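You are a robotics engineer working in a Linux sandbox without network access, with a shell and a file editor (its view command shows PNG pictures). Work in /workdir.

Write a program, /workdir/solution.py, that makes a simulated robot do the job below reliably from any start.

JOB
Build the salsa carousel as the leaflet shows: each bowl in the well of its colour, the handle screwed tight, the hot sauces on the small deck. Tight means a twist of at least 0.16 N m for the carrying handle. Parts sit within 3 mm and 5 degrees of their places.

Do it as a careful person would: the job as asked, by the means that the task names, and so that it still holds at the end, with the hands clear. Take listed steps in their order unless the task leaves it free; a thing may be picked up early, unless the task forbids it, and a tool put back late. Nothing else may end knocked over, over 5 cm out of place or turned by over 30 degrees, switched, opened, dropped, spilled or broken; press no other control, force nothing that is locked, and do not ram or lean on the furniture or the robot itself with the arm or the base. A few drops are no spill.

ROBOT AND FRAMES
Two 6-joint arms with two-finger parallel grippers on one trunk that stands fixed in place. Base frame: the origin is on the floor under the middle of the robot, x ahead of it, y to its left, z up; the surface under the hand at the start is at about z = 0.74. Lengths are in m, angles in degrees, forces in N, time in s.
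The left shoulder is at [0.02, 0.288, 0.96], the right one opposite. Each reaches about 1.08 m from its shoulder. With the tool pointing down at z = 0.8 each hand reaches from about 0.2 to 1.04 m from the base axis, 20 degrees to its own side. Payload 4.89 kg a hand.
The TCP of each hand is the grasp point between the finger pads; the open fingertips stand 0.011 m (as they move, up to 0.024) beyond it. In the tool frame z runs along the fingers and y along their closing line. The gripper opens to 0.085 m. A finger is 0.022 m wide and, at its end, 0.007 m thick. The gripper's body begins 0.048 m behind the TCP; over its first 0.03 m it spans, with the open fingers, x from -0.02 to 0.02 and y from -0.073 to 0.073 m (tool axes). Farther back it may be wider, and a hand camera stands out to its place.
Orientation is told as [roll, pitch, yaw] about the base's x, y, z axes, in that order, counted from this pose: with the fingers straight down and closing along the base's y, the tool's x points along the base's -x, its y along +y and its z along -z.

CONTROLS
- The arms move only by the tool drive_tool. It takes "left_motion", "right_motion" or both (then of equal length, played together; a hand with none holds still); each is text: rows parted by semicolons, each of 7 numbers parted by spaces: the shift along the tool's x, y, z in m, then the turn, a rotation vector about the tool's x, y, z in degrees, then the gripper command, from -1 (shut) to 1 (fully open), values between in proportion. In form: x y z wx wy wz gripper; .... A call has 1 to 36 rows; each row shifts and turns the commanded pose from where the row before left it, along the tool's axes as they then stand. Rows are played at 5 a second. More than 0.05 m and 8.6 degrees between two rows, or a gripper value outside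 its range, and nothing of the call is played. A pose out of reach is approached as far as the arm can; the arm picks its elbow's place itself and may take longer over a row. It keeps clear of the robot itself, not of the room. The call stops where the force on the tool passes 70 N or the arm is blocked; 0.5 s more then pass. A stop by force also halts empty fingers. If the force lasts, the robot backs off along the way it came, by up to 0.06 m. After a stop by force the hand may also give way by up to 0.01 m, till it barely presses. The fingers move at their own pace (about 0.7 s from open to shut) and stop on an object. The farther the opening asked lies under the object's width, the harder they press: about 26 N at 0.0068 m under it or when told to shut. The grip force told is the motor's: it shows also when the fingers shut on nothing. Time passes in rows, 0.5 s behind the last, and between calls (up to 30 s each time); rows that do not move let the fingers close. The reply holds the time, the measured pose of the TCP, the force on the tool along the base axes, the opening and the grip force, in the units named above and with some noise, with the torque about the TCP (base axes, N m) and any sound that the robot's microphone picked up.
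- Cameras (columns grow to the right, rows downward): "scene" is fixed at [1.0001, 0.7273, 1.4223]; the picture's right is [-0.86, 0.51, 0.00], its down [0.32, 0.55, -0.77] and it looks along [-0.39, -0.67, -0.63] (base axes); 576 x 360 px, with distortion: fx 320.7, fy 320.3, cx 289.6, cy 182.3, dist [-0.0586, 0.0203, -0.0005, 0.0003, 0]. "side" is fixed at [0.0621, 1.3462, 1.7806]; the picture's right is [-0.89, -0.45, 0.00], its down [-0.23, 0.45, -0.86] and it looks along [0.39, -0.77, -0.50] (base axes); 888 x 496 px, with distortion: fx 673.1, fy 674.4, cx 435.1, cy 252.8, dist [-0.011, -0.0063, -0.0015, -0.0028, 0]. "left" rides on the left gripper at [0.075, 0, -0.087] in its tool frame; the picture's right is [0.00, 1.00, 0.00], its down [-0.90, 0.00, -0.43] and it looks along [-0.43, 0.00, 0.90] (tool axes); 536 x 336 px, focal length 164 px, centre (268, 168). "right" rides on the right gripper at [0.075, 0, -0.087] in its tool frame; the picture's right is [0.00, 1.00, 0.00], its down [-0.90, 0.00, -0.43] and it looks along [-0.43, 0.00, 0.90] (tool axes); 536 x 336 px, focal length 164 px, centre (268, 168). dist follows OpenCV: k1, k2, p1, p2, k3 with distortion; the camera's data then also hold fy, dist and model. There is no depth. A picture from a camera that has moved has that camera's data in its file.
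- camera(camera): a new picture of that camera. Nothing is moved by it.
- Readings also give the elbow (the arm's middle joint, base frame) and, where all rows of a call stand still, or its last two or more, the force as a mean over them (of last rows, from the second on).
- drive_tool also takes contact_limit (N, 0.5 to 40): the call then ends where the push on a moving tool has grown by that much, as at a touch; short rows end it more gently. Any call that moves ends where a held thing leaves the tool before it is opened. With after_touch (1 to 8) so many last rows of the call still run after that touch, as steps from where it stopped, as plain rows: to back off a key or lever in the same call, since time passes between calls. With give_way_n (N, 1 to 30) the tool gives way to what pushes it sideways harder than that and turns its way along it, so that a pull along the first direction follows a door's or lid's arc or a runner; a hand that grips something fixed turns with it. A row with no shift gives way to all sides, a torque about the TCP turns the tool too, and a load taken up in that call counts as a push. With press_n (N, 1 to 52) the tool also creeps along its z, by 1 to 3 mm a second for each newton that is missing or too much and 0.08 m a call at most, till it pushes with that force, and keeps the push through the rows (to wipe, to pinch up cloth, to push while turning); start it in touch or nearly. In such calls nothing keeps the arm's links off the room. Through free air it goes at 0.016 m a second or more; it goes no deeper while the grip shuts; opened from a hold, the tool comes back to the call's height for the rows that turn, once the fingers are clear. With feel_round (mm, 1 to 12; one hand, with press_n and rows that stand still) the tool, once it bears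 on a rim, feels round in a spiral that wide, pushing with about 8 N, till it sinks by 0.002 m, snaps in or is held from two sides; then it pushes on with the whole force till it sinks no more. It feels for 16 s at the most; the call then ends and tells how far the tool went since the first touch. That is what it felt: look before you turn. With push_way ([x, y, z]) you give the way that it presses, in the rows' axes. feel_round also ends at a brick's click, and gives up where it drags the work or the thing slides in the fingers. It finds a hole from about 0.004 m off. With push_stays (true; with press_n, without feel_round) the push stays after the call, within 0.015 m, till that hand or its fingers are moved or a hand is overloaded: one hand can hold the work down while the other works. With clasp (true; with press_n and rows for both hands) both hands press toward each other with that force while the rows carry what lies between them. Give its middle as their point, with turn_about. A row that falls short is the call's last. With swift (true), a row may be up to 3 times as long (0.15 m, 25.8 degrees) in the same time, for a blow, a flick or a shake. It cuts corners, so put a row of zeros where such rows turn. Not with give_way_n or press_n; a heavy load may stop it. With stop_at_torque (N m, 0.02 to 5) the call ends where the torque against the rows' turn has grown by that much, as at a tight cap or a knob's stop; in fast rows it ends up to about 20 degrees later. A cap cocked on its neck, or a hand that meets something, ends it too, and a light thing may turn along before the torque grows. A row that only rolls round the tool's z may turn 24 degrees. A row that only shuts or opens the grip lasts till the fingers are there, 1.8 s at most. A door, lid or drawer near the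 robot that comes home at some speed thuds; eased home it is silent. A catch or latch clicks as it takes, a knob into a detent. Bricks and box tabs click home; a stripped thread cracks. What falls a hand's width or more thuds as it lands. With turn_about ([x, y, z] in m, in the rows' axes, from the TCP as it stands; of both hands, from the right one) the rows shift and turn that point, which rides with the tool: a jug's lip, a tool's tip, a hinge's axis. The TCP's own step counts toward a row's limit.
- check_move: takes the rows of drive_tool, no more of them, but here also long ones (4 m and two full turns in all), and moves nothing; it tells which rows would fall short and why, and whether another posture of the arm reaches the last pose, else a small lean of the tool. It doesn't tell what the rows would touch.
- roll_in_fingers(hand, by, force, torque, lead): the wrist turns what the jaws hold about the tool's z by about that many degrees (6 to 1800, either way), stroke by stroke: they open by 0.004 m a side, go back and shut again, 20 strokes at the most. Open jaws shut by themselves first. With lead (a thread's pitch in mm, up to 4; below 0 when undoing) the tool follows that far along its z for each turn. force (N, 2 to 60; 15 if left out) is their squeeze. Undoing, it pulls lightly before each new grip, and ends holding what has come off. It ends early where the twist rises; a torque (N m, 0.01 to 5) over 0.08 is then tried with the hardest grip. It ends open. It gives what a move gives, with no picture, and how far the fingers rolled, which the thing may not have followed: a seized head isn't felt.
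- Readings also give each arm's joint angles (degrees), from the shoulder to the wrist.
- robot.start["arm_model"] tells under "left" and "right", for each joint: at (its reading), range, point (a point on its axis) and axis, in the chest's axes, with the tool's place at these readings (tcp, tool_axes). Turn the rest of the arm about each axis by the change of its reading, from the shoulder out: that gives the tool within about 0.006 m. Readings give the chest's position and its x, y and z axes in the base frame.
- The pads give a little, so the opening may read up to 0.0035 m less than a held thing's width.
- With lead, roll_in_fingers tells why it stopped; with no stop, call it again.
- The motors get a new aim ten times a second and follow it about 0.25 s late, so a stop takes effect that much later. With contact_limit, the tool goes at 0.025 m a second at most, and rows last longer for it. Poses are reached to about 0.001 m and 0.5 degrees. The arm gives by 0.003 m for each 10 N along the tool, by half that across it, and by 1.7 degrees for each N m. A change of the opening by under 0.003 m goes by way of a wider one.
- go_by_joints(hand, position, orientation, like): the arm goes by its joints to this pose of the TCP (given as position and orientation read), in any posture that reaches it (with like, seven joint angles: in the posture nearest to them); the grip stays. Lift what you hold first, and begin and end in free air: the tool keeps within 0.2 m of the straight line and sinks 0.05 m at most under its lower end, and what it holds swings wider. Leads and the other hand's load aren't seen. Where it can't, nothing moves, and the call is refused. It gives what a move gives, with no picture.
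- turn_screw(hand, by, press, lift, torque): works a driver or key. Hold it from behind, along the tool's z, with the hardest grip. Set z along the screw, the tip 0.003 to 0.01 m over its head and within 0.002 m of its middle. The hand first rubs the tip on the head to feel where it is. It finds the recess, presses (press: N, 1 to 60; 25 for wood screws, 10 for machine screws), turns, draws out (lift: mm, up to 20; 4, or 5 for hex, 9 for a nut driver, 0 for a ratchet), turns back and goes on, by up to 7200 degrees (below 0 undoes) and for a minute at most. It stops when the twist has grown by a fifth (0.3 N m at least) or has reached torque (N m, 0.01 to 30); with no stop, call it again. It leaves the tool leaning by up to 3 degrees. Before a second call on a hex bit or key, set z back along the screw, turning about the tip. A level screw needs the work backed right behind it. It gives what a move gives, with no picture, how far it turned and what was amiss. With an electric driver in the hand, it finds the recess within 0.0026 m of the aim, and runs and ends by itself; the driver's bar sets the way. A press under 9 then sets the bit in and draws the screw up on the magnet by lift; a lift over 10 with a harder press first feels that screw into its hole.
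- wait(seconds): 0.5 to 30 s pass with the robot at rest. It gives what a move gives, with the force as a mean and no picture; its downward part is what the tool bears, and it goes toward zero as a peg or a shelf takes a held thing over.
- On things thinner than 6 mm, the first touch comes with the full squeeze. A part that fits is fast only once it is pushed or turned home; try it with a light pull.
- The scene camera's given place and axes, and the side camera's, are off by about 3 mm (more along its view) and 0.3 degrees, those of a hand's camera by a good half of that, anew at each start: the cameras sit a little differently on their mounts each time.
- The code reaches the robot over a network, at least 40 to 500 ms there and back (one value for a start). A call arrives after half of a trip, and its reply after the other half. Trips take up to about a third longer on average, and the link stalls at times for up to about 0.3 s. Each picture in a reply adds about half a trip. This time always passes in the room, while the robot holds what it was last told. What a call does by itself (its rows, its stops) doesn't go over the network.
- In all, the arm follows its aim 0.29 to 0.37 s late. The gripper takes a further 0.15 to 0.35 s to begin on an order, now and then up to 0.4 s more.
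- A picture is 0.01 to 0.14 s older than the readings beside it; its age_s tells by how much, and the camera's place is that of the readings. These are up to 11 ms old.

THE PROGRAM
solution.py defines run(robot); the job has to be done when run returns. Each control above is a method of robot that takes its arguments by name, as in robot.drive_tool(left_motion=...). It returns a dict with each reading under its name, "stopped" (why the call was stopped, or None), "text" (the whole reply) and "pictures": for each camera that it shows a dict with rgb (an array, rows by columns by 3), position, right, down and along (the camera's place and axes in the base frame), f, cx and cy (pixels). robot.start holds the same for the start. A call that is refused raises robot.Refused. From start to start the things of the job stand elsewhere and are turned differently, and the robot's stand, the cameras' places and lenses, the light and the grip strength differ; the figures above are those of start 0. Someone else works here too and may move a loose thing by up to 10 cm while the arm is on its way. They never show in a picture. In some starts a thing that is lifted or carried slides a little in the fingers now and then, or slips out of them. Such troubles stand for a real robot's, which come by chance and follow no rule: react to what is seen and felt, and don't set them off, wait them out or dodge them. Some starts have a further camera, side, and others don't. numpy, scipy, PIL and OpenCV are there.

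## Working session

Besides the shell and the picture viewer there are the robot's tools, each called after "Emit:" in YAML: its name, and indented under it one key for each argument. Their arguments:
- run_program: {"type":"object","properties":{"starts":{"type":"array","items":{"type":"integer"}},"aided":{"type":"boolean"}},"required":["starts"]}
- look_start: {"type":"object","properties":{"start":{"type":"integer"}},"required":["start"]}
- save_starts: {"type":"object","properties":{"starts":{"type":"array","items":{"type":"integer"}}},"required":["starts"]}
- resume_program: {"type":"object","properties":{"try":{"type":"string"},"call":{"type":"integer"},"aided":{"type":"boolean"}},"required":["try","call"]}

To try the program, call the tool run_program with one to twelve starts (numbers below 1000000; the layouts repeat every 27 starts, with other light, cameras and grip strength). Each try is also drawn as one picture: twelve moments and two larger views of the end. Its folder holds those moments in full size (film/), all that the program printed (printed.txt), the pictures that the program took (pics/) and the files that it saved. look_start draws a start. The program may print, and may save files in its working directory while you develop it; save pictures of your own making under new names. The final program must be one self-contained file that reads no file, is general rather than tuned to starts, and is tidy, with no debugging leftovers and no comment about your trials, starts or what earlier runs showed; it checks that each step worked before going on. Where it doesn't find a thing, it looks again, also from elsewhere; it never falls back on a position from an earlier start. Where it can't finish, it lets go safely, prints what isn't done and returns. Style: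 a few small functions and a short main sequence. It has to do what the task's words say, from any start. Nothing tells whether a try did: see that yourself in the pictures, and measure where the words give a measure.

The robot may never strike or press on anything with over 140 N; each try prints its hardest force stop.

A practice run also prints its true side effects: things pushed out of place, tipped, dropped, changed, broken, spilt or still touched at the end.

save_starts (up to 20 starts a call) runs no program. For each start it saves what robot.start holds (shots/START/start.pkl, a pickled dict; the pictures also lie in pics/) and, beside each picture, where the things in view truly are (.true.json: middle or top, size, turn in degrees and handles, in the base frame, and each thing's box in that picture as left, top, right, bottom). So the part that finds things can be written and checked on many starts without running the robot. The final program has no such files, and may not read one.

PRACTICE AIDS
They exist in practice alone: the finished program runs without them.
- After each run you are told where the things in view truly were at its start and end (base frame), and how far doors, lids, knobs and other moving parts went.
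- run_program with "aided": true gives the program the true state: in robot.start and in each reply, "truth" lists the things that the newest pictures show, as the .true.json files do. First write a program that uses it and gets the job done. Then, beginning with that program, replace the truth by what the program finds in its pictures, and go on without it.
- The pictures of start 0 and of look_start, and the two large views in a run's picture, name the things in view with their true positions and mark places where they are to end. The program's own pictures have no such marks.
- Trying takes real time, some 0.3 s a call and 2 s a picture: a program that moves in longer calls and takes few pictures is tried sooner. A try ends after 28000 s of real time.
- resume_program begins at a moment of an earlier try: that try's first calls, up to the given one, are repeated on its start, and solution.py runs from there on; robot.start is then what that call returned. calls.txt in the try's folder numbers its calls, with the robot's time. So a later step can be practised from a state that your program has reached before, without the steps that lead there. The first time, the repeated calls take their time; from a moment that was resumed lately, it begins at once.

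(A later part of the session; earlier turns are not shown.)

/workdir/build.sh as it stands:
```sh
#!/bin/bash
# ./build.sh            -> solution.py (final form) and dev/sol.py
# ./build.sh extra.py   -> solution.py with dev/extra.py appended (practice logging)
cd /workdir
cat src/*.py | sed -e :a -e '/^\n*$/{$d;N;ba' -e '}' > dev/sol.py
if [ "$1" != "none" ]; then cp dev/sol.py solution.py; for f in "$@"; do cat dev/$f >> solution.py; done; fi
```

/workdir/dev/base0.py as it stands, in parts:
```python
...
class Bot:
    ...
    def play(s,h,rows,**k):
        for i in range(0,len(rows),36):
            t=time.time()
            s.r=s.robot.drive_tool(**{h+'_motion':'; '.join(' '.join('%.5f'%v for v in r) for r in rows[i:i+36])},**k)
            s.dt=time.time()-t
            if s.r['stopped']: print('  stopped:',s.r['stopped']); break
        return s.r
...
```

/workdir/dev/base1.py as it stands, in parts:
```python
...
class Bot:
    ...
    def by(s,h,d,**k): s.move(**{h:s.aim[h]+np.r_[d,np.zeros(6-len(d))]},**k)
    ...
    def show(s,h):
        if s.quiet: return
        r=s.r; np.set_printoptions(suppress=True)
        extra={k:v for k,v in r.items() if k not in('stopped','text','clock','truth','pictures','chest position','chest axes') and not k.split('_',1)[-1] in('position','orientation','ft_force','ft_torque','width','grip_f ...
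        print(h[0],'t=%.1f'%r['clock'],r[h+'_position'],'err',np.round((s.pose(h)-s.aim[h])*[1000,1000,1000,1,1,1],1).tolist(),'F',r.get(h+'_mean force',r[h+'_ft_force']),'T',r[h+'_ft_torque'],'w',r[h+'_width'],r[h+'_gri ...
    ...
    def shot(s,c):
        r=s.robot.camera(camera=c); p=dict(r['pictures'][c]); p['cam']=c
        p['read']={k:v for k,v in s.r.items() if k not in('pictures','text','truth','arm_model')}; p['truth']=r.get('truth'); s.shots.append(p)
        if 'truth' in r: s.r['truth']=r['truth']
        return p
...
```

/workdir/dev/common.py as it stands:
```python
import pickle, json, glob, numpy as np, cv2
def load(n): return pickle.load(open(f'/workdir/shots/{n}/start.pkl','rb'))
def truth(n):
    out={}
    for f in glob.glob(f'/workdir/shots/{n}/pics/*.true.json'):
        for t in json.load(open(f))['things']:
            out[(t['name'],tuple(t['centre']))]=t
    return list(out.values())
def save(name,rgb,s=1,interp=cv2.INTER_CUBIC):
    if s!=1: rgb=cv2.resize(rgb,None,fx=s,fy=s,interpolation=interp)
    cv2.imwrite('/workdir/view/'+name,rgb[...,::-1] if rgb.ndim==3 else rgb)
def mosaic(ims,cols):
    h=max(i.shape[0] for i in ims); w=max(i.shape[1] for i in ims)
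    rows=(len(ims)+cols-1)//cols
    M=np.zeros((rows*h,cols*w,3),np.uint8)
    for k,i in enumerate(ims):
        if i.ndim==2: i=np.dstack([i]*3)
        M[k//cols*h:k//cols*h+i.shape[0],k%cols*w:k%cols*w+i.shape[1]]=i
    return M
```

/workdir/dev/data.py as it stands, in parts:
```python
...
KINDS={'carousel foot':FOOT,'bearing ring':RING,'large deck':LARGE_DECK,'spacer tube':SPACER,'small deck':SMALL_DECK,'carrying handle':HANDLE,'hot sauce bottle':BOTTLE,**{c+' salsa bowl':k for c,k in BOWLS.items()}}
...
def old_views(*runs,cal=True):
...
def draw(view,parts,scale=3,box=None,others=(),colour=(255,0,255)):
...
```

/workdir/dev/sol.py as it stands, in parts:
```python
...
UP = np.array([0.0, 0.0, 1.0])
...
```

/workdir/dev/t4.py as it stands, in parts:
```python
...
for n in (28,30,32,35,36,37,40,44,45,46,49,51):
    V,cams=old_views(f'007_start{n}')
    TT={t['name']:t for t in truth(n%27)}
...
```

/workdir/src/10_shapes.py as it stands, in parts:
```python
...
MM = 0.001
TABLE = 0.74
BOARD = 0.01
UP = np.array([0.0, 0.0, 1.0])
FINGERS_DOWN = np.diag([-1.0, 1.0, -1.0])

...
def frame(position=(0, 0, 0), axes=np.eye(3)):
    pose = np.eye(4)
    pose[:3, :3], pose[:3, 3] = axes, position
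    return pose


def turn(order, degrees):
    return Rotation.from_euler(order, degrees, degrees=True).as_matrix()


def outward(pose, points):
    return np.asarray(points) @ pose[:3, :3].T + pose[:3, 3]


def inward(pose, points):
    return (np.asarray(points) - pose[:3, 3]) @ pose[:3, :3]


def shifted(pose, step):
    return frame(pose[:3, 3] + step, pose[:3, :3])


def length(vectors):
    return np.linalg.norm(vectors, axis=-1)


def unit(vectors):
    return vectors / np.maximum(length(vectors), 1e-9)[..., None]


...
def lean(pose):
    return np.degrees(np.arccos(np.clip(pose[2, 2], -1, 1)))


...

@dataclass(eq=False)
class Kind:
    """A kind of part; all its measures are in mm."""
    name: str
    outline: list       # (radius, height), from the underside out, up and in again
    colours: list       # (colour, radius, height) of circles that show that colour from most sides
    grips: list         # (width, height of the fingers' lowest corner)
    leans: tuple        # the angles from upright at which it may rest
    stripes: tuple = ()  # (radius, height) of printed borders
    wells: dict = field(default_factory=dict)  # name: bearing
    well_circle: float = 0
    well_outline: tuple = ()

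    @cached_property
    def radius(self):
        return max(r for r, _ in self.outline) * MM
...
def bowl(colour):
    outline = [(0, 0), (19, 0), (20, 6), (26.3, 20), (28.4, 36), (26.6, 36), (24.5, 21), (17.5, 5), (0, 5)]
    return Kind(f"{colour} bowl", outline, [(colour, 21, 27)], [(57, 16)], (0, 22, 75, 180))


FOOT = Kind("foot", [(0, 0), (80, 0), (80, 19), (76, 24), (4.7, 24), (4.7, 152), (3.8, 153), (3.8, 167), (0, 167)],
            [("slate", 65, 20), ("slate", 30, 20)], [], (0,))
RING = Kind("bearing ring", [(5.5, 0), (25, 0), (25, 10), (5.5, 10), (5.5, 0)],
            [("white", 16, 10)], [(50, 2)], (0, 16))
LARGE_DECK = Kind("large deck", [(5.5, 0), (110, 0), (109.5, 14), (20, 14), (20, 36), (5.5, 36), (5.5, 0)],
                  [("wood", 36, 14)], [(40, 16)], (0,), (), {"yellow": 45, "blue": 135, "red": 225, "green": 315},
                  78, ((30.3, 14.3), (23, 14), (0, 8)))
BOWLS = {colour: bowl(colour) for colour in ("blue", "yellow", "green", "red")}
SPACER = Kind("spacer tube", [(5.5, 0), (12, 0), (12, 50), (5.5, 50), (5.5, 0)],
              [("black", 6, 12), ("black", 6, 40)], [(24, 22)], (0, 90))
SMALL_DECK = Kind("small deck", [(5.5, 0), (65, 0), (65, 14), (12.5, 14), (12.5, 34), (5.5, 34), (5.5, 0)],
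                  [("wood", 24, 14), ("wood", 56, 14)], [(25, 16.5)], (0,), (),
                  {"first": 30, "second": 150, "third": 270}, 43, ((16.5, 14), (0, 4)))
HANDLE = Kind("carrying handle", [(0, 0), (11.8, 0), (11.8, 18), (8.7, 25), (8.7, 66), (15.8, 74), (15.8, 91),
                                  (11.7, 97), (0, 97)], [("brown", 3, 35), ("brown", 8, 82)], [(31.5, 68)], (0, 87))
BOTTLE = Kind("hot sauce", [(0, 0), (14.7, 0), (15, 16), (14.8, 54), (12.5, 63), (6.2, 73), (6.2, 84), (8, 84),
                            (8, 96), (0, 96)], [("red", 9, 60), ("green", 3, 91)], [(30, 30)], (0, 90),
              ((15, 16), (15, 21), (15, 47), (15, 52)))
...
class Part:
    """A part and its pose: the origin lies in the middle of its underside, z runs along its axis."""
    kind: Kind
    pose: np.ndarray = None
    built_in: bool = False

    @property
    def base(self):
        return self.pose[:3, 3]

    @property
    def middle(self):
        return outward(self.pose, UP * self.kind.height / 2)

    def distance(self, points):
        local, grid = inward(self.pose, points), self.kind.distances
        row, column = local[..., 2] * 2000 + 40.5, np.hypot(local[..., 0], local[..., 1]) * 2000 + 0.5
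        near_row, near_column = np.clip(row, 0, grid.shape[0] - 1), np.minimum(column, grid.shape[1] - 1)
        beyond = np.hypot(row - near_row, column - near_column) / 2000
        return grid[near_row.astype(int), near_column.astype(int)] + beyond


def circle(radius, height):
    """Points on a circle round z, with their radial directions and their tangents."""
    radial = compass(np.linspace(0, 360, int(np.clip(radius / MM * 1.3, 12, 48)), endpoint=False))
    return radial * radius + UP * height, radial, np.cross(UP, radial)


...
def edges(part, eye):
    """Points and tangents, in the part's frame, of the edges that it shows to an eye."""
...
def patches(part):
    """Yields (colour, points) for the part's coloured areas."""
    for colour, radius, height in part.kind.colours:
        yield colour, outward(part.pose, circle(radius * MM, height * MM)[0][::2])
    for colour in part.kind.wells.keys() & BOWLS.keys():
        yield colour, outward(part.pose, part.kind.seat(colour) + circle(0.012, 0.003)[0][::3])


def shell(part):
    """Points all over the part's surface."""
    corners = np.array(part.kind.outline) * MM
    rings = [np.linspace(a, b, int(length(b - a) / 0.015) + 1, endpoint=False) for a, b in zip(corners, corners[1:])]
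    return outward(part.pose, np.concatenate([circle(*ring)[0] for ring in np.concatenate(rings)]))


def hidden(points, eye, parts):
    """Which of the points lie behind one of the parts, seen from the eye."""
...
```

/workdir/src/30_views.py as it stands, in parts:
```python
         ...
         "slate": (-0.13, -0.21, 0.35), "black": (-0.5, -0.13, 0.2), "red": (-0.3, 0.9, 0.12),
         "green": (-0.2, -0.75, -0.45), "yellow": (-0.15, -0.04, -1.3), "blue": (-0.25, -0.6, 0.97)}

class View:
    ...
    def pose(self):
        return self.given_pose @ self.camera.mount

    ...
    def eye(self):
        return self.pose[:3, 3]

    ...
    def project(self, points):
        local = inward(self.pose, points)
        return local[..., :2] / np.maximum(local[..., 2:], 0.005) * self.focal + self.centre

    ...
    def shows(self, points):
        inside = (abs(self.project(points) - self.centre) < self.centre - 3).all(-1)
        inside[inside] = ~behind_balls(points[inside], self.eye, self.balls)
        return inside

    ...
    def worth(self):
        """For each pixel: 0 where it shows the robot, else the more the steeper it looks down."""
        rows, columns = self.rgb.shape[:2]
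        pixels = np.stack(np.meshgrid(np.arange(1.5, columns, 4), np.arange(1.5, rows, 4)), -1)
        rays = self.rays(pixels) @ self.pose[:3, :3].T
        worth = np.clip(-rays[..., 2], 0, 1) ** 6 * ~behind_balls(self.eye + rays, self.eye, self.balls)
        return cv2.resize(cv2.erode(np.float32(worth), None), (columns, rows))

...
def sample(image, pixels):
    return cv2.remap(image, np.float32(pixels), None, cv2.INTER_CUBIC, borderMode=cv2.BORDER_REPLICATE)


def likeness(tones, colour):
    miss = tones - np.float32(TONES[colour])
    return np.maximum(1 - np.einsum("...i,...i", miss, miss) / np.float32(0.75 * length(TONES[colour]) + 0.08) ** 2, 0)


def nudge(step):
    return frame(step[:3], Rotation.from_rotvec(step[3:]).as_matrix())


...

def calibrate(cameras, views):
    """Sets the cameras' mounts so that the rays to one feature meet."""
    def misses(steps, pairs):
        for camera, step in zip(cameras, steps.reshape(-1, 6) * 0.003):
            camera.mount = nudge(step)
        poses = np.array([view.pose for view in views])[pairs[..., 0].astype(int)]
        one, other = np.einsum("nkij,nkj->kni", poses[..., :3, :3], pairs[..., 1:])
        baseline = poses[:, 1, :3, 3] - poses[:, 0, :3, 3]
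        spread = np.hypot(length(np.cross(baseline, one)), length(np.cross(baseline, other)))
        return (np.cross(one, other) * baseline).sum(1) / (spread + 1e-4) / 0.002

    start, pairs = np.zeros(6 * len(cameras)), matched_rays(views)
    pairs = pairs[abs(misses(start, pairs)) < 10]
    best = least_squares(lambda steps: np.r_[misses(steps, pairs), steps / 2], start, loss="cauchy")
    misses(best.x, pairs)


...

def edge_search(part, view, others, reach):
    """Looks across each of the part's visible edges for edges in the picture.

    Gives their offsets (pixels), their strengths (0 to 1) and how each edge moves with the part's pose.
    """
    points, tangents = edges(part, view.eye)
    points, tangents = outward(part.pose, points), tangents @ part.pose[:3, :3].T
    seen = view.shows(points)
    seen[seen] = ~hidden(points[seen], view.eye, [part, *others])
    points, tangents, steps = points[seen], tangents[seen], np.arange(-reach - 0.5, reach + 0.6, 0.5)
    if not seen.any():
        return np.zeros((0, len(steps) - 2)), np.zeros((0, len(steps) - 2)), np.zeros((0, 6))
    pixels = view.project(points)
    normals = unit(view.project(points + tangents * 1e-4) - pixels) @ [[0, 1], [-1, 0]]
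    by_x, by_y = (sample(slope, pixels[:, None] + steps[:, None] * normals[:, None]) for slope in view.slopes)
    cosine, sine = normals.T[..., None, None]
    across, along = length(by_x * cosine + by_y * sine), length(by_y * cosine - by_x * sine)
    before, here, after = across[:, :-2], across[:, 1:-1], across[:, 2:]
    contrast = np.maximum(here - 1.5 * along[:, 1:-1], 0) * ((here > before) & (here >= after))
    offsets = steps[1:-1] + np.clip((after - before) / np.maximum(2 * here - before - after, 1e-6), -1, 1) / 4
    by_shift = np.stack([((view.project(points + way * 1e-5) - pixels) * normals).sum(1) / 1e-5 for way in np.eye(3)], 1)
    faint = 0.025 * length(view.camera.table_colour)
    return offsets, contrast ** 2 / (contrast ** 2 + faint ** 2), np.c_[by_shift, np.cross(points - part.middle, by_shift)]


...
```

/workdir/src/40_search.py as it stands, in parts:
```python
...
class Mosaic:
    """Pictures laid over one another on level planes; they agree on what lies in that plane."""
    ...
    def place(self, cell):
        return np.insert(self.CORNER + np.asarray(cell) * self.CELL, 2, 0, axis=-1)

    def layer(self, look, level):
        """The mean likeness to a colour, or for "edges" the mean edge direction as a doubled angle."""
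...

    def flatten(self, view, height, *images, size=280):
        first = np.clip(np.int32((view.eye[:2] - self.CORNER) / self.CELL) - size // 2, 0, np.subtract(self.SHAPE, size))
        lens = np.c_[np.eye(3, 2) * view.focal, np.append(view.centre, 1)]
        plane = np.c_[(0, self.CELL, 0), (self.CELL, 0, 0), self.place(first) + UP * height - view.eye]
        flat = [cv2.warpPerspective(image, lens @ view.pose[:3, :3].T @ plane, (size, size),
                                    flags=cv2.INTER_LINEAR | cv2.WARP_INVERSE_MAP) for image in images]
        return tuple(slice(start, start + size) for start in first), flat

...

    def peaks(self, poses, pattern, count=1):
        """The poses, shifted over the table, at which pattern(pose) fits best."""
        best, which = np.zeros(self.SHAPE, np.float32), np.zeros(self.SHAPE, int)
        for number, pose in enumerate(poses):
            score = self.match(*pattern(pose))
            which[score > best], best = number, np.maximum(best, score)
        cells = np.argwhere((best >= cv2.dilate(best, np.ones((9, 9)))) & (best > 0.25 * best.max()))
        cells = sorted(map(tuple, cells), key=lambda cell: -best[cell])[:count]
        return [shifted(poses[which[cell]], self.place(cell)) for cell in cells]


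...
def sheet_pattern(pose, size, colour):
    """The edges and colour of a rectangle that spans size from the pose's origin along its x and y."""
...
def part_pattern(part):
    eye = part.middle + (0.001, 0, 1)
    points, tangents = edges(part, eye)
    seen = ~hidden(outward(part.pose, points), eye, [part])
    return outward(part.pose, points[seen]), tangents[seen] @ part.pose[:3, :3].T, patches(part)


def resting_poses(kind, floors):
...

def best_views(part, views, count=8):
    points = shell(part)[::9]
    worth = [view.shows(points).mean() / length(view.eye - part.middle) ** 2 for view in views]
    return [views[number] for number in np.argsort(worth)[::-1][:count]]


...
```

View /workdir/view/a.png

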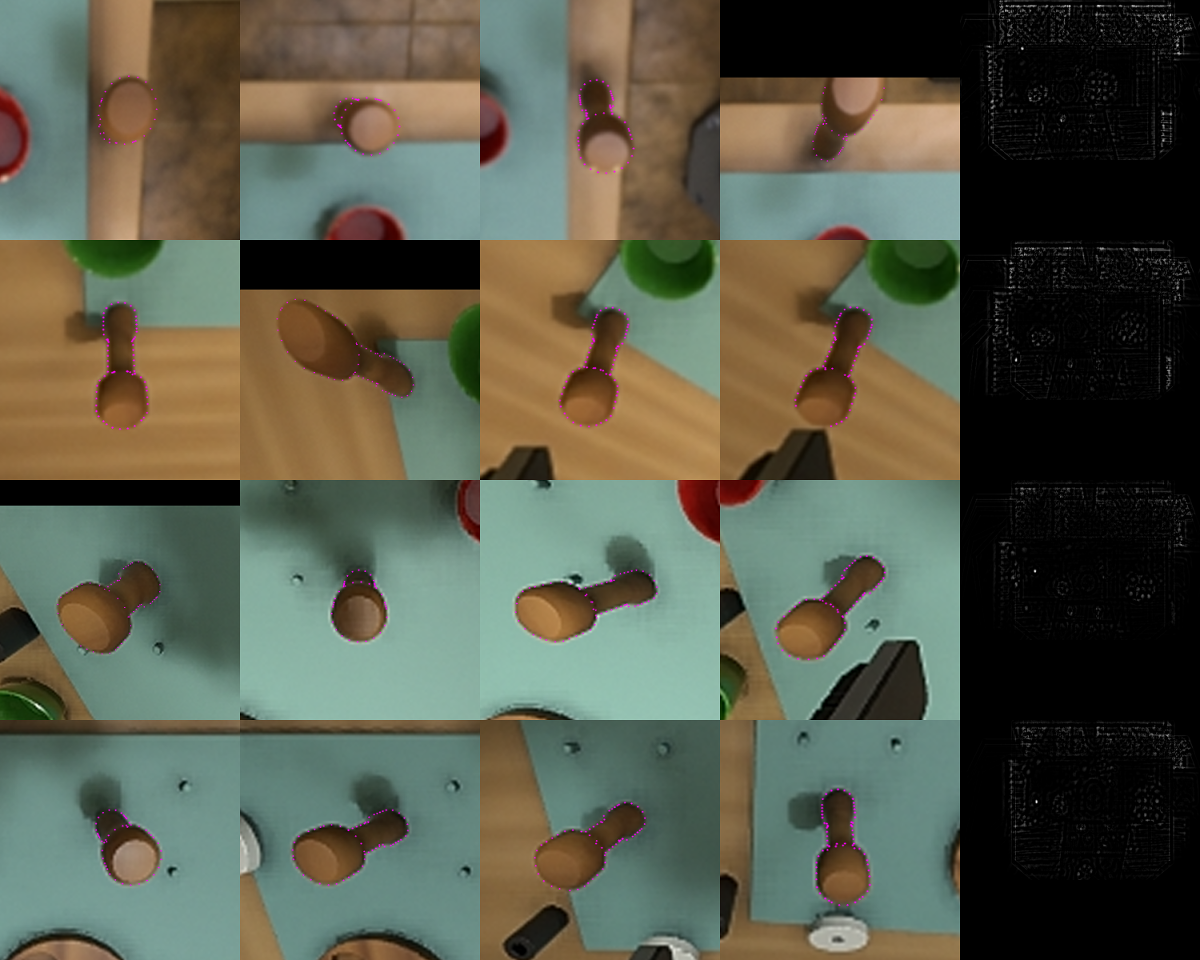

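```bash
cd /workdir/dev; cat > t1.py <<'EOF'
from data import *
s=load(0)
for side in('left','right'):
    m=s['arm_model'][side]; print(side,m.keys() if isinstance(m,dict) else '')
    for j in m['joints']: print('  ',j)
for n in range(27):
    t=[t for t in truth(n) if 'foot' in t['name']][0]; p=np.r_[t['centre'][:2],1.0]; out=[]
    for side,inner in(('left',-1),('right',1)):
        o=p+UP*.242-[0.06,-.42*inner,.96]; out.append(np.hypot(np.sqrt(o[0]**2+o[1]**2-.127**2)-.1,o[2]))
    print(n,t['centre'],t['tilt'],np.round(out,3).tolist(),load(n)['chest position'],end=' ; ' if n%2==0 else '\n')
EOF
python3 t1.py; grep -h -i -A3 "check" ../runs/00[56]_start2/printed.txt | head -20
```

```text
left dict_keys(['at', 'range', 'point', 'axis', 'slides', 'tcp', 'tool_axes'])Traceback (most recent call last):
  File "/workdir/dev/t1.py", line 5, in <module>
    for j in m['joints']: print('  ',j)
             ~^^^^^^^^^^
KeyError: 'joints'
```

```bash
cd /workdir/dev; sed -i "s/    for j in m\['joints'\]: print('  ',j)/    print(m['at'],m['range'])/" t1.py; python3 t1.py
```

```text
left dict_keys(['at', 'range', 'point', 'axis', 'slides', 'tcp', 'tool_axes'])
[16.98, 9.99, 0.0, 97.43, 107.45, 89.99, 16.99] [[-170.0, 170.0], [-95.0, 112.0], [0.0, 0.0], [2.0, 164.0], [-66.0, 273.0], [-170.0, 170.0], [-175.0, 175.0]]
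right dict_keys(['at', 'range', 'point', 'axis', 'slides', 'tcp', 'tool_axes'])
[-7.12, 4.36, 0.0, 100.68, 105.05, 90.01, -7.12] [[-170.0, 170.0], [-95.0, 112.0], [0.0, 0.0], [2.0, 164.0], [-66.0, 273.0], [-170.0, 170.0], [-175.0, 175.0]]
0 [0.748, -0.1, 0.823] 0 [0.804, 0.707] [0.0, -0.0001, 0.9599] ; 1 [0.638, -0.108, 0.823] 0 [0.729, 0.613] [0.0001, -0.0001, 0.9599]
2 [0.647, -0.016, 0.823] 0 [0.681, 0.664] [0.0001, -0.0001, 0.9601] ; 3 [0.719, -0.032, 0.823] 0 [0.744, 0.712] [-0.0001, 0.0001, 0.96]
4 [0.648, 0.0, 0.823] 0 [0.673, 0.673] [-0.0, -0.0, 0.96] ; 5 [0.754, -0.077, 0.823] 0 [0.796, 0.721] [-0.0001, -0.0, 0.96]
6 [0.72, -0.031, 0.823] 0 [0.745, 0.714] [0.0001, 0.0002, 0.9601] ; 7 [0.708, 0.044, 0.823] 0 [0.698, 0.742] [-0.0001, 0.0001, 0.96]
8 [0.773, -0.131, 0.823] 0 [0.841, 0.717] [0.0001, -0.0, 0.9601] ; 9 [0.641, -0.016, 0.823] 0 [0.677, 0.659] [0.0001, -0.0001, 0.9599]
10 [0.71, -0.002, 0.823] 0 [0.722, 0.72] [0.0001, -0.0001, 0.96] ; 11 [0.643, 0.077, 0.823] 0 [0.631, 0.714] [-0.0, 0.0001, 0.9599]
12 [0.796, 0.031, 0.823] 0 [0.776, 0.805] [-0.0, 0.0002, 0.9601] ; 13 [0.848, 0.0, 0.823] 0 [0.833, 0.833] [0.0001, 0.0, 0.9599]
14 [0.739, 0.038, 0.823] 0 [0.726, 0.763] [-0.0, 0.0001, 0.96] ; 15 [0.698, -0.05, 0.823] 0 [0.738, 0.687] [0.0001, -0.0001, 0.9599]
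16 [0.546, 0.015, 0.823] 0 [0.591, 0.609] [-0.0, 0.0, 0.9599] ; 17 [0.765, -0.087, 0.823] 0 [0.81, 0.726] [-0.0001, 0.0, 0.96]
18 [0.689, 0.017, 0.823] 0 [0.696, 0.713] [-0.0002, 0.0001, 0.9601] ; 19 [0.66, 0.039, 0.823] 0 [0.662, 0.704] [0.0, 0.0, 0.96]
20 [0.561, 0.054, 0.823] 0 [0.58, 0.643] [-0.0, 0.0001, 0.9599] ; 21 [0.576, 0.038, 0.823] 0 [0.6, 0.643] [-0.0001, 0.0001, 0.96]
22 [0.698, 0.05, 0.823] 0 [0.687, 0.738] [-0.0, 0.0, 0.9598] ; 23 [0.712, 0.076, 0.823] 0 [0.687, 0.763] [0.0, 0.0001, 0.9599]
24 [0.732, 0.021, 0.823] 0 [0.728, 0.749] [0.0001, 0.0003, 0.9601] ; 25 [0.794, -0.014, 0.823] 0 [0.795, 0.782] [-0.0002, 0.0, 0.96]
26 [0.725, -0.079, 0.823] 0 [0.775, 0.696] [-0.0, 0.0001, 0.9599] ; 
```

```bash
cd /workdir && python3 - <<'EOF'
p='/workdir/src/10_shapes.py'
s=open(p).read()
s=s.replace("    grips: list         # (width, height of the fingers' lowest corner)\n","    grip: tuple         # width, and height of the fingers' lowest corner\n")
for a in ("(57, 16)","(50, 2)","(40, 16)","(24, 22)","(25, 16.5)","(31.5, 68)","(30, 30)"): s=s.replace("["+a+"]",a)
s=s.replace('("slate", 30, 20)], [], (0,))','("slate", 30, 20)], (9.4, 35), (0,))').replace("(40, 16),","(40, 16.5),")
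s=s.replace("    built_in: bool = False\n","    found: bool = False\n    built_in: bool = False\n")
s=s.replace('''def circle(radius''','''@dataclass
class Box:
    """A block that spans its size from the pose's origin."""
    pose: np.ndarray
    size: tuple

    def distance(self, points):
        half = np.array(self.size) / 2
        beyond = abs(inward(self.pose, points) - half) - abs(half)
        return length(np.maximum(beyond, 0)) + np.minimum(beyond.max(-1), 0)


def circle(radius''')
s=s.replace("BOARD = 0.01\n","BOARD = 0.01\nHOVER = TABLE + 0.185  # above all that stands on the table\n")
open(p,'w').write(s)

p='/workdir/src/30_views.py'
s=open(p).read()
s=s.replace('''"blue": (-0.25, -0.6, 0.97)}''','''"blue": (-0.25, -0.6, 0.97),
         "board": (0.04, -0.47, 0.33)}''')
s=s.replace("cv2.erode(np.float32(worth), None)","cv2.erode(np.float32(worth), None, borderValue=0)")
a=s.index("def edge_search"); 
s=s[:a]+'''def edge_search(part, view, others, blur):
    """Looks across each of the part's visible edges for edges in the picture, within a few blurs (mm).

    Gives their offsets in blurs, their strengths (0 to 1) and how each offset changes with the part's pose.
    """
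    points, tangents = edges(part, view.eye)
    points, tangents = outward(part.pose, points), tangents @ part.pose[:3, :3].T
    seen = view.shows(points)
    seen[seen] = ~hidden(points[seen], view.eye, [part, *others])
    points, tangents, steps = points[seen], tangents[seen], np.linspace(-4, 4, 21 + int(8 * blur))
    if not seen.any():
        return np.zeros((0, len(steps) - 2)), np.zeros((0, len(steps) - 2)), np.zeros((0, 6))
    pixels, scale = view.project(points), max(0.7, blur * MM * view.focal / length(view.eye - part.middle))
    normals = unit(view.project(points + tangents * 1e-4) - pixels) @ [[0, 1], [-1, 0]]
    by_x, by_y = (sample(slope, pixels[:, None] + scale * steps[:, None] * normals[:, None]) for slope in view.slopes)
    cosine, sine = normals.T[..., None, None]
    across, along = length(by_x * cosine + by_y * sine), length(by_y * cosine - by_x * sine)
    before, here, after = across[:, :-2], across[:, 1:-1], across[:, 2:]
    contrast = np.maximum(here - 1.5 * along[:, 1:-1], 0) * ((here > before) & (here >= after))
    strengths = contrast ** 2 / (contrast ** 2 + (0.02 * length(view.camera.table_colour)) ** 2)
    between = np.clip((after - before) / np.maximum(2 * here - before - after, 1e-6), -1, 1) / 2
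    by_shift = np.stack([((view.project(points + way) - pixels) * normals).sum(1) for way in np.eye(3) * 1e-5], 1) / 1e-5
    motion = np.c_[by_shift, np.cross(points - part.middle, by_shift)] / scale
    return steps[1:-1] + between * (steps[1] - steps[0]), strengths, motion


def fit(part, views, others, blurs=(6, 4, 2, 1, 0.5), play=(10, 10, 10, 20, 20, 20)):
    """The part, moved until its edges lie on those in the pictures, within a play of so many mm and degrees."""
    stiffness, moved = np.diag(1 / np.r_[np.multiply(play[:3], MM), np.radians(play[3:])] ** 2), np.zeros(6)
    for blur in blurs:
        found = [edge_search(part, view, others, blur) for view in views]
        offsets, strengths, motion = (np.concatenate(column) for column in zip(*found))
        step = np.zeros(6)
        for _ in range(10):
            pulls = strengths * np.exp(-(offsets - (motion @ step)[:, None]) ** 2 / 2)
            pulls /= 4 * (pulls.sum(1, keepdims=True) + 0.3)
            step = np.linalg.solve(motion.T * pulls.sum(1) @ motion + stiffness,
                                   motion.T @ (pulls * offsets).sum(1) - stiffness @ moved)
        moved += step
        part = replace(part, pose=frame(part.middle) @ nudge(step) @ frame(-part.middle) @ part.pose)
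    return part


def support(part, views, others):
    """The share of the part's visible edges that the pictures confirm."""
    found = [edge_search(part, view, others, 1.2) for view in views]
    offsets, strengths, _ = (np.concatenate(column) for column in zip(*found))
    return (strengths * np.exp(-offsets ** 2 / 3)).max(1).sum() / (len(offsets) + 3)


def colour_support(part, views, others):
    scores = []
    for colour, points in patches(part):
        seen = [(view, points[view.shows(points) & ~hidden(points, view.eye, others)]) for view in views]
        tones = [view.tones(sample(view.rgb, view.project(spots)[None])[0]) for view, spots in seen if len(spots)]
        scores += [likeness(np.concatenate(tones), colour).mean()] if tones else []
    return np.mean(scores) if scores else 0.0


def good_views(part, views, others):
    """The views, eight at most, that show much of the part from close by."""
    points = shell(part)[::7]
    shares = [(view.shows(points) & ~hidden(points, view.eye, others)).mean() for view in views]
    worth = [(share > 0.35) * share / length(view.eye - part.middle) ** 2 for view, share in zip(views, shares)]
    return [views[number] for number in np.argsort(worth)[::-1][:8] if worth[number] > 2.5]


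'''
s=s.replace('''def calibrate(cameras, views):
    """Sets the cameras' mounts so that the rays to one feature meet."""
''','''def table_colour(views):
    rgb = np.concatenate([np.float32(view.rgb[view.worth > 0.3][::7]) for view in views])
    wood = rgb[(rgb[:, 0] > 1.15 * rgb[:, 1]) & (rgb[:, 1] > 1.15 * rgb[:, 2])]
    return np.median(wood[wood.sum(1) > np.percentile(wood.sum(1), 25)], 0)


def calibrate(cameras, views):
    """Takes the table's colour in each camera, and sets the mounts so that the rays to one feature meet."""
''').replace('''    start, pairs = np.zeros''','''    for camera in cameras:
        camera.table_colour = table_colour([view for view in views if view.camera is camera])
    start, pairs = np.zeros''')
open(p,'w').write(s)

p='/workdir/src/40_search.py'
s=open(p).read()
s=s[:s.index("def best_views")]
s=s.replace('''    def peaks(self, poses, pattern, count=1):
        """The poses, shifted over the table, at which pattern(pose) fits best."""''','''    def peaks(self, poses, pattern):
        """Yields the poses, shifted to where pattern(pose) fits, the best first."""''')
s=s.replace('''        cells = np.argwhere((best >= cv2.dilate(best, np.ones((9, 9)))) & (best > 0.25 * best.max()))
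        cells = sorted(map(tuple, cells), key=lambda cell: -best[cell])[:count]
        return [shifted(poses[which[cell]], self.place(cell)) for cell in cells]
''','''        cells = np.argwhere((best >= cv2.dilate(best, np.ones((9, 9)))) & (best > 0.1 * best.max()))
        for cell in sorted(map(tuple, cells), key=lambda cell: -best[cell]):
            yield shifted(poses[which[cell]], self.place(cell))

    def boards(self):
        painted = cv2.morphologyEx(np.uint8(self.layer("board", 2) > 0.86), cv2.MORPH_OPEN, np.ones((3, 3)))
        for patch in cv2.findContours(painted, cv2.RETR_EXTERNAL, cv2.CHAIN_APPROX_SIMPLE)[0]:
            (column, row), (width, depth), angle = cv2.minAreaRect(patch)
            size = np.array([(depth + 2) * self.CELL, (width + 2) * self.CELL, BOARD])
            if cv2.contourArea(patch) * self.CELL ** 2 > 0.006:
                middle = frame(self.place((row, column)) + UP * (TABLE + BOARD / 2), turn("z", -angle))
                yield Box(middle @ frame(-size / 2), size)
''').replace("size=280","size=340")
s+='''class Scene:
    """What is known of the table and the things on it."""
    TABLE_SIZE, LEAFLET_SIZE = (0.8, 1.2), (0.297, 0.42)

    def __init__(self):
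        self.foot, self.ring, self.spacer, self.handle = map(Part, (FOOT, RING, SPACER, HANDLE))
        self.large_deck, self.small_deck = Part(LARGE_DECK), Part(SMALL_DECK)
        self.bowls = {colour: Part(kind) for colour, kind in BOWLS.items()}
        self.bottles = [Part(BOTTLE) for _ in SMALL_DECK.wells]
        self.parts = [self.foot, self.large_deck, self.small_deck, *self.bowls.values(), *self.bottles,
                      self.handle, self.spacer, self.ring]
        self.table, self.boards, self.walls = None, [], []

    def map_furniture(self, mosaic):
        table = next(mosaic.peaks([frame(UP * TABLE)], lambda pose: sheet_pattern(pose, self.TABLE_SIZE, "table")))
        leaning = [frame(UP * TABLE, turn("yz", (-63, spin))) for spin in range(-12, 13, 2)]
        leaflet = next(mosaic.peaks(leaning, lambda pose: sheet_pattern(pose, self.LEAFLET_SIZE, "white")))
        self.table, self.boards = Box(table, (*self.TABLE_SIZE, -TABLE)), list(mosaic.boards())
        self.walls = [Box(shifted(table, (-1, 0, -1)), (3, -1, 3)), Box(leaflet, (*self.LEAFLET_SIZE, -0.3))]

    def others(self, *left_out):
        return [part for part in self.parts if part.found and part not in left_out]

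    def floor_distance(self, points):
        return np.min([points[..., 2] - TABLE, *(board.distance(points) for board in self.boards)], 0)

    def distance(self, points, *left_out):
        """From the points to the nearest wall or part; exact up to 0.06 m."""
        gaps = np.min([wall.distance(points) - 0.008 for wall in self.walls], 0)
        for part in self.others(*left_out):
            near = length(points - part.middle) < np.hypot(part.kind.radius, part.kind.height / 2) + 0.1
            gaps[near] = np.minimum(gaps[near], part.distance(points[near]))
        return gaps

    def can_rest(self, part, slack):
        """Whether the part is over the table, touches something and sticks in nothing."""
        points = shell(part)
        gap = min(thing.distance(points).min() for thing in (self.table, *self.boards, *self.walls, *self.others()))
        twin = any(length(other.middle - part.middle) < 0.018 for other in self.others(self.foot))
        over_table = self.table.distance(part.middle * (1, 1, 0) + UP * TABLE) < slack
        return over_table and not twin and -slack < gap < slack + BOARD

    def search(self, mosaic, floors=(TABLE, TABLE + BOARD)):
        """Finds the missing parts that the pictures show."""
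        for part in (part for part in self.parts if not part.found):
            kind, others, best = part.kind, self.others(), 0.45
            peaks = mosaic.peaks(list(resting_poses(kind, floors)), lambda pose: part_pattern(Part(kind, pose)))
            seeds = (Part(kind, pose) for pose in itertools.islice(peaks, 150))
            for seed in itertools.islice((seed for seed in seeds if self.can_rest(seed, 0.012)), 10):
                views = good_views(seed, mosaic.views, others)
                if len(views) < 2:
                    continue
                fitted = fit(seed, views, others)
                score = support(fitted, views, others) * min(colour_support(fitted, views, others) / 0.3, 1)
                if score > best and self.can_rest(fitted, 0.004):
                    part.pose, part.found, best = fitted.pose, True, score


'''
open(p,'w').write(s)
EOF
./build.sh none; cd dev; cat > t5.py <<'EOF'
from data import *
import time,sys
ims=[]
for n in map(int,sys.argv[2:]):
    V,cams=old_views(f'007_start{n}')
    t0=time.time(); M=Mosaic(V); S=Scene(); S.map_furniture(M); S.search(M)
    T=[t for v in V for t in v.shot['truth'] if t['name'] in KINDS]; out=''
    for p in S.parts:
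        if not p.found: out+=' MISSING '+p.kind.name; continue
        d=min([length(p.middle-t['centre']) for t in T if KINDS[t['name']] is p.kind]+[9]); o=S.others(p); vs=good_views(p,V,o)
        out+=' %s %.1f/%.2f/%.2f'%(p.kind.name[:3],d*1000,support(p,vs,o),colour_support(p,vs,o))
    print(n,'%.0fs'%(time.time()-t0),S.table.pose[:2,3],[b.size[:2] for b in S.boards],out.replace('0.','.'),flush=True)
    im=np.dstack([np.uint8(200*abs(M.layer('edges',2)))]*3); g=M.place(np.stack(np.mgrid[:400,:540],-1))+UP*(TABLE+.005)
    im[S.floor_distance(g)<0,1]+=55; im[S.distance(g+UP*.012)<0,0]=255; im[S.table.distance(g-UP*.01)>0,2]+=55; ims.append(im[:320])
save(sys.argv[1],mosaic(ims,3))
EOF
python3 t5.py a.png 28 30 32 35 36 37 & python3 t5.py b.png 40 44 45 46 49 51; wait
```

```text
28 31s [ 0.4  -0.73] [array([0.34, 0.26]), array([0.3 , 0.34])]  foo 1.2/.76/.95 lar .5/.75/.78 sma .6/.80/.50 blu .5/.67/.86 yel 1.0/.72/.58 gre 1.0/.64/.31 red .5/.70/.56 hot .2/.80/.50 hot .2/.71/.64 hot .5/.68/.54 car 1.0/.81/.49 spa .8/.67/.71 bea .8/.88/.97
40 32s [ 0.6  -0.63] [array([0.34, 0.26]), array([0.34, 0.3 ])]  foo .9/.79/.91 lar 1.3/.77/.81 sma 1.1/.82/.40 blu 1.5/.71/.89 yel 4.1/.75/.36 gre 1.2/.74/.51 red 1.4/.72/.44 hot .7/.74/.59 hot .9/.70/.60 hot .8/.69/.71 car 1.3/.82/.65 spa 1.1/.80/.74 bea 1.2/.90/.94
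30 34s [ 0.45 -0.68] [array([0.34, 0.26]), array([0.3 , 0.34])]  foo .5/.72/.87 lar .7/.78/.78 sma .5/.84/.47 blu .9/.70/.90 yel 2.8/.71/.59 gre .7/.63/.45 red 1.0/.65/.65 hot .6/.75/.47 hot .7/.75/.51 hot .5/.69/.57 car .5/.72/.67 spa .6/.89/.70 bea .9/.90/.97
44 34s [ 0.5  -0.73] [array([0.34, 0.3 ]), array([0.27, 0.34])]  foo .5/.71/.96 lar .7/.78/.87 sma 1.0/.84/.61 blu 1.0/.73/.90 yel 1.2/.72/.43 gre .4/.71/.43 red 1.1/.68/.45 hot .7/.70/.72 hot .5/.69/.66 hot 1.1/.68/.48 car .5/.81/.65 spa .6/.73/.78 bea 1.2/.82/.90
32 33s [ 0.55 -0.68] [array([0.26, 0.13]), array([0.3 , 0.34]), array([0.26, 0.2 ])]  foo 1.2/.70/.91 lar .6/.73/.83 sma 1.1/.78/.47 blu .7/.72/.90 yel .6/.66/.43 gre .9/.65/.46 red .7/.66/.51 hot .8/.67/.50 hot .9/.65/.68 hot .9/.62/.75 car 1.1/.78/.56 spa .8/.70/.83 bea .6/.81/.94
45 37s [ 0.45 -0.63] [array([0.26, 0.34]), array([0.34, 0.3 ])]  foo .8/.79/.92 lar 1.0/.75/.79 sma 1.0/.77/.52 blu 1.2/.68/.89 yel 1.2/.68/.50 gre .7/.66/.53 MISSING red bowl hot .9/.72/.35 hot 1.6/.65/.58 hot .7/.57/.72 car .4/.72/.60 spa .6/.83/.64 bea 1.0/.89/.95
35 35s [ 0.5  -0.74] [array([0.26, 0.34]), array([0.3 , 0.34])]  foo 1.5/.69/.97 lar .5/.81/.78 sma .9/.76/.68 blu 1.7/.64/.89 yel 1.7/.64/.48 gre 1.7/.57/.62 red 1.0/.66/.56 hot .7/.70/.54 hot .9/.66/.49 hot .9/.66/.54 car 1.8/.62/.50 spa 1.0/.73/.65 bea .6/.78/.97
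46 31s [ 0.5  -0.59] [array([0.34, 0.26]), array([0.34, 0.3 ])]  foo 1.1/.82/.88 lar 2.1/.79/.79 sma .7/.82/.22 blu .9/.71/.88 yel 2.1/.72/.29 gre 1.3/.70/.66 red 1.5/.70/.65 hot 1.2/.77/.63 hot .8/.73/.52 hot 1.0/.71/.53 car .7/.74/.75 spa 1.2/.77/.52 bea 1.1/.83/.94
36 31s [ 0.5  -0.63] [array([0.3 , 0.34]), array([0.34, 0.26])]  foo .5/.72/.93 lar 1.4/.76/.82 sma .8/.76/.44 blu .7/.64/.92 yel 2.2/.63/.34 gre 1.3/.66/.50 red 2.0/.62/.57 hot .4/.70/.58 hot .3/.67/.55 hot .5/.67/.52 MISSING carrying handle spa 1.6/.63/.79 bea 1.5/.82/.97
49 31s [ 0.45 -0.58] [array([0.34, 0.26]), array([0.3 , 0.34])]  foo 1.3/.77/.96 lar .7/.77/.79 sma 1.1/.84/.48 blu 1.7/.68/.88 yel 1.4/.75/.42 gre 1.4/.68/.39 red 2.4/.72/.42 hot 1.0/.73/.62 hot 1.1/.72/.63 hot 1.0/.65/.51 car 1.8/.79/.72 spa .8/.81/.80 bea .9/.85/.96
51 36s [ 0.5  -0.58] [array([0.3 , 0.34]), array([0.26, 0.34])]  foo .6/.70/.96 lar .5/.76/.78 sma .6/.69/.42 blu .6/.65/.90 MISSING yellow bowl gre 1.4/.64/.39 red 1.0/.68/.47 hot .7/.74/.47 hot 1.2/.69/.65 hot 1.1/.61/.29 car .8/.59/.61 spa .6/.73/.59 bea .9/.83/.97
37 37s [ 0.5  -0.63] [array([0.34, 0.3 ]), array([0.26, 0.34])]  foo .9/.80/.95 lar 1.2/.80/.83 sma .7/.81/.38 blu .7/.76/.89 yel 2.2/.74/.38 gre 1.5/.65/.32 red 1.8/.65/.45 hot .8/.76/.60 hot 1.3/.70/.68 hot 1.2/.62/.68 car .8/.78/.68 spa 1.4/.79/.66 bea 1.3/.89/.95
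```

View /workdir/view/b.png

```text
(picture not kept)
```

```bash
cd /workdir/dev; cat > t6.py <<'EOF'
from data import *
import sys
ims=[]
for n,name in((45,'red salsa bowl'),(51,'yellow salsa bowl'),(36,'carrying handle'),(40,'yellow salsa bowl')):
    V,cams=old_views(f'007_start{n}'); M=Mosaic(V); S=Scene(); S.map_furniture(M); k=KINDS[name]
    T={tuple(t['centre']):t for v in V for t in v.shot['truth'] if t['name']==name}; print(n,[(c,t['tilt']) for c,t in T.items()],S.table.pose[:3,3]*1000)
    t=list(T.values())[0]
    for i,s in enumerate(itertools.islice(M.peaks(list(resting_poses(k,(TABLE,TABLE+BOARD))),lambda p:part_pattern(Part(k,p))),150)):
        p=Part(k,s)
        if length(p.middle-t['centre'])<.03:
            vs=good_views(p,V,[]); q=fit(p,vs,[])
            print('  ',i,S.can_rest(p,.012),len(vs),'seed lean %.0f'%lean(p.pose),(q.middle-t['centre'])*1000,'lean %.0f sup %.2f col %.2f'%(lean(q.pose),support(q,vs,[]),colour_support(q,vs,[])),S.can_rest(q,.004),[round(b.distance(shell(q)).min()*1000,1) for b in(S.table,*S.boards)])
            if len(ims)%5==0 and len(ims)//5==[45,51,36,40].index(n): ims+=[draw(v,[q],6,(p.middle,.06)) for v in (vs*3)[:5]]
save('a.png',mosaic(ims,5),.8)
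EOF
python3 t6.py
```

```text
45 [((0.544, -0.01, 0.758), 0)] [ 451. -631.  740.]
   0 True 8 seed lean 0 [-2.38  2.05 -2.12] lean 11 sup 0.69 col 0.57 False [np.float64(-5.5), np.float64(143.7), np.float64(109.7)]
51 [((0.735, -0.297, 0.768), 0)] [ 499. -583.  740.]
   0 True 8 seed lean 0 [ 2.97  1.44 -1.58] lean 10 sup 0.65 col 0.52 False [np.float64(5.5), np.float64(-4.5), np.float64(482.3)]
36 [((0.756, -0.506, 0.754), 86)] [ 499. -634.  740.]
   0 True 8 seed lean 87 [0.89 1.33 1.11] lean 93 sup 0.40 col 0.75 True [np.float64(-3.2), np.float64(7.3), np.float64(620.1)]
40 [((0.647, -0.139, 0.765), 25)] [ 601. -634.  740.]
   1 True 8 seed lean 0 [ 0.4   1.95 -3.63] lean 15 sup 0.75 col 0.36 True [np.float64(-0.8), np.float64(263.9), np.float64(-2.8)]
```

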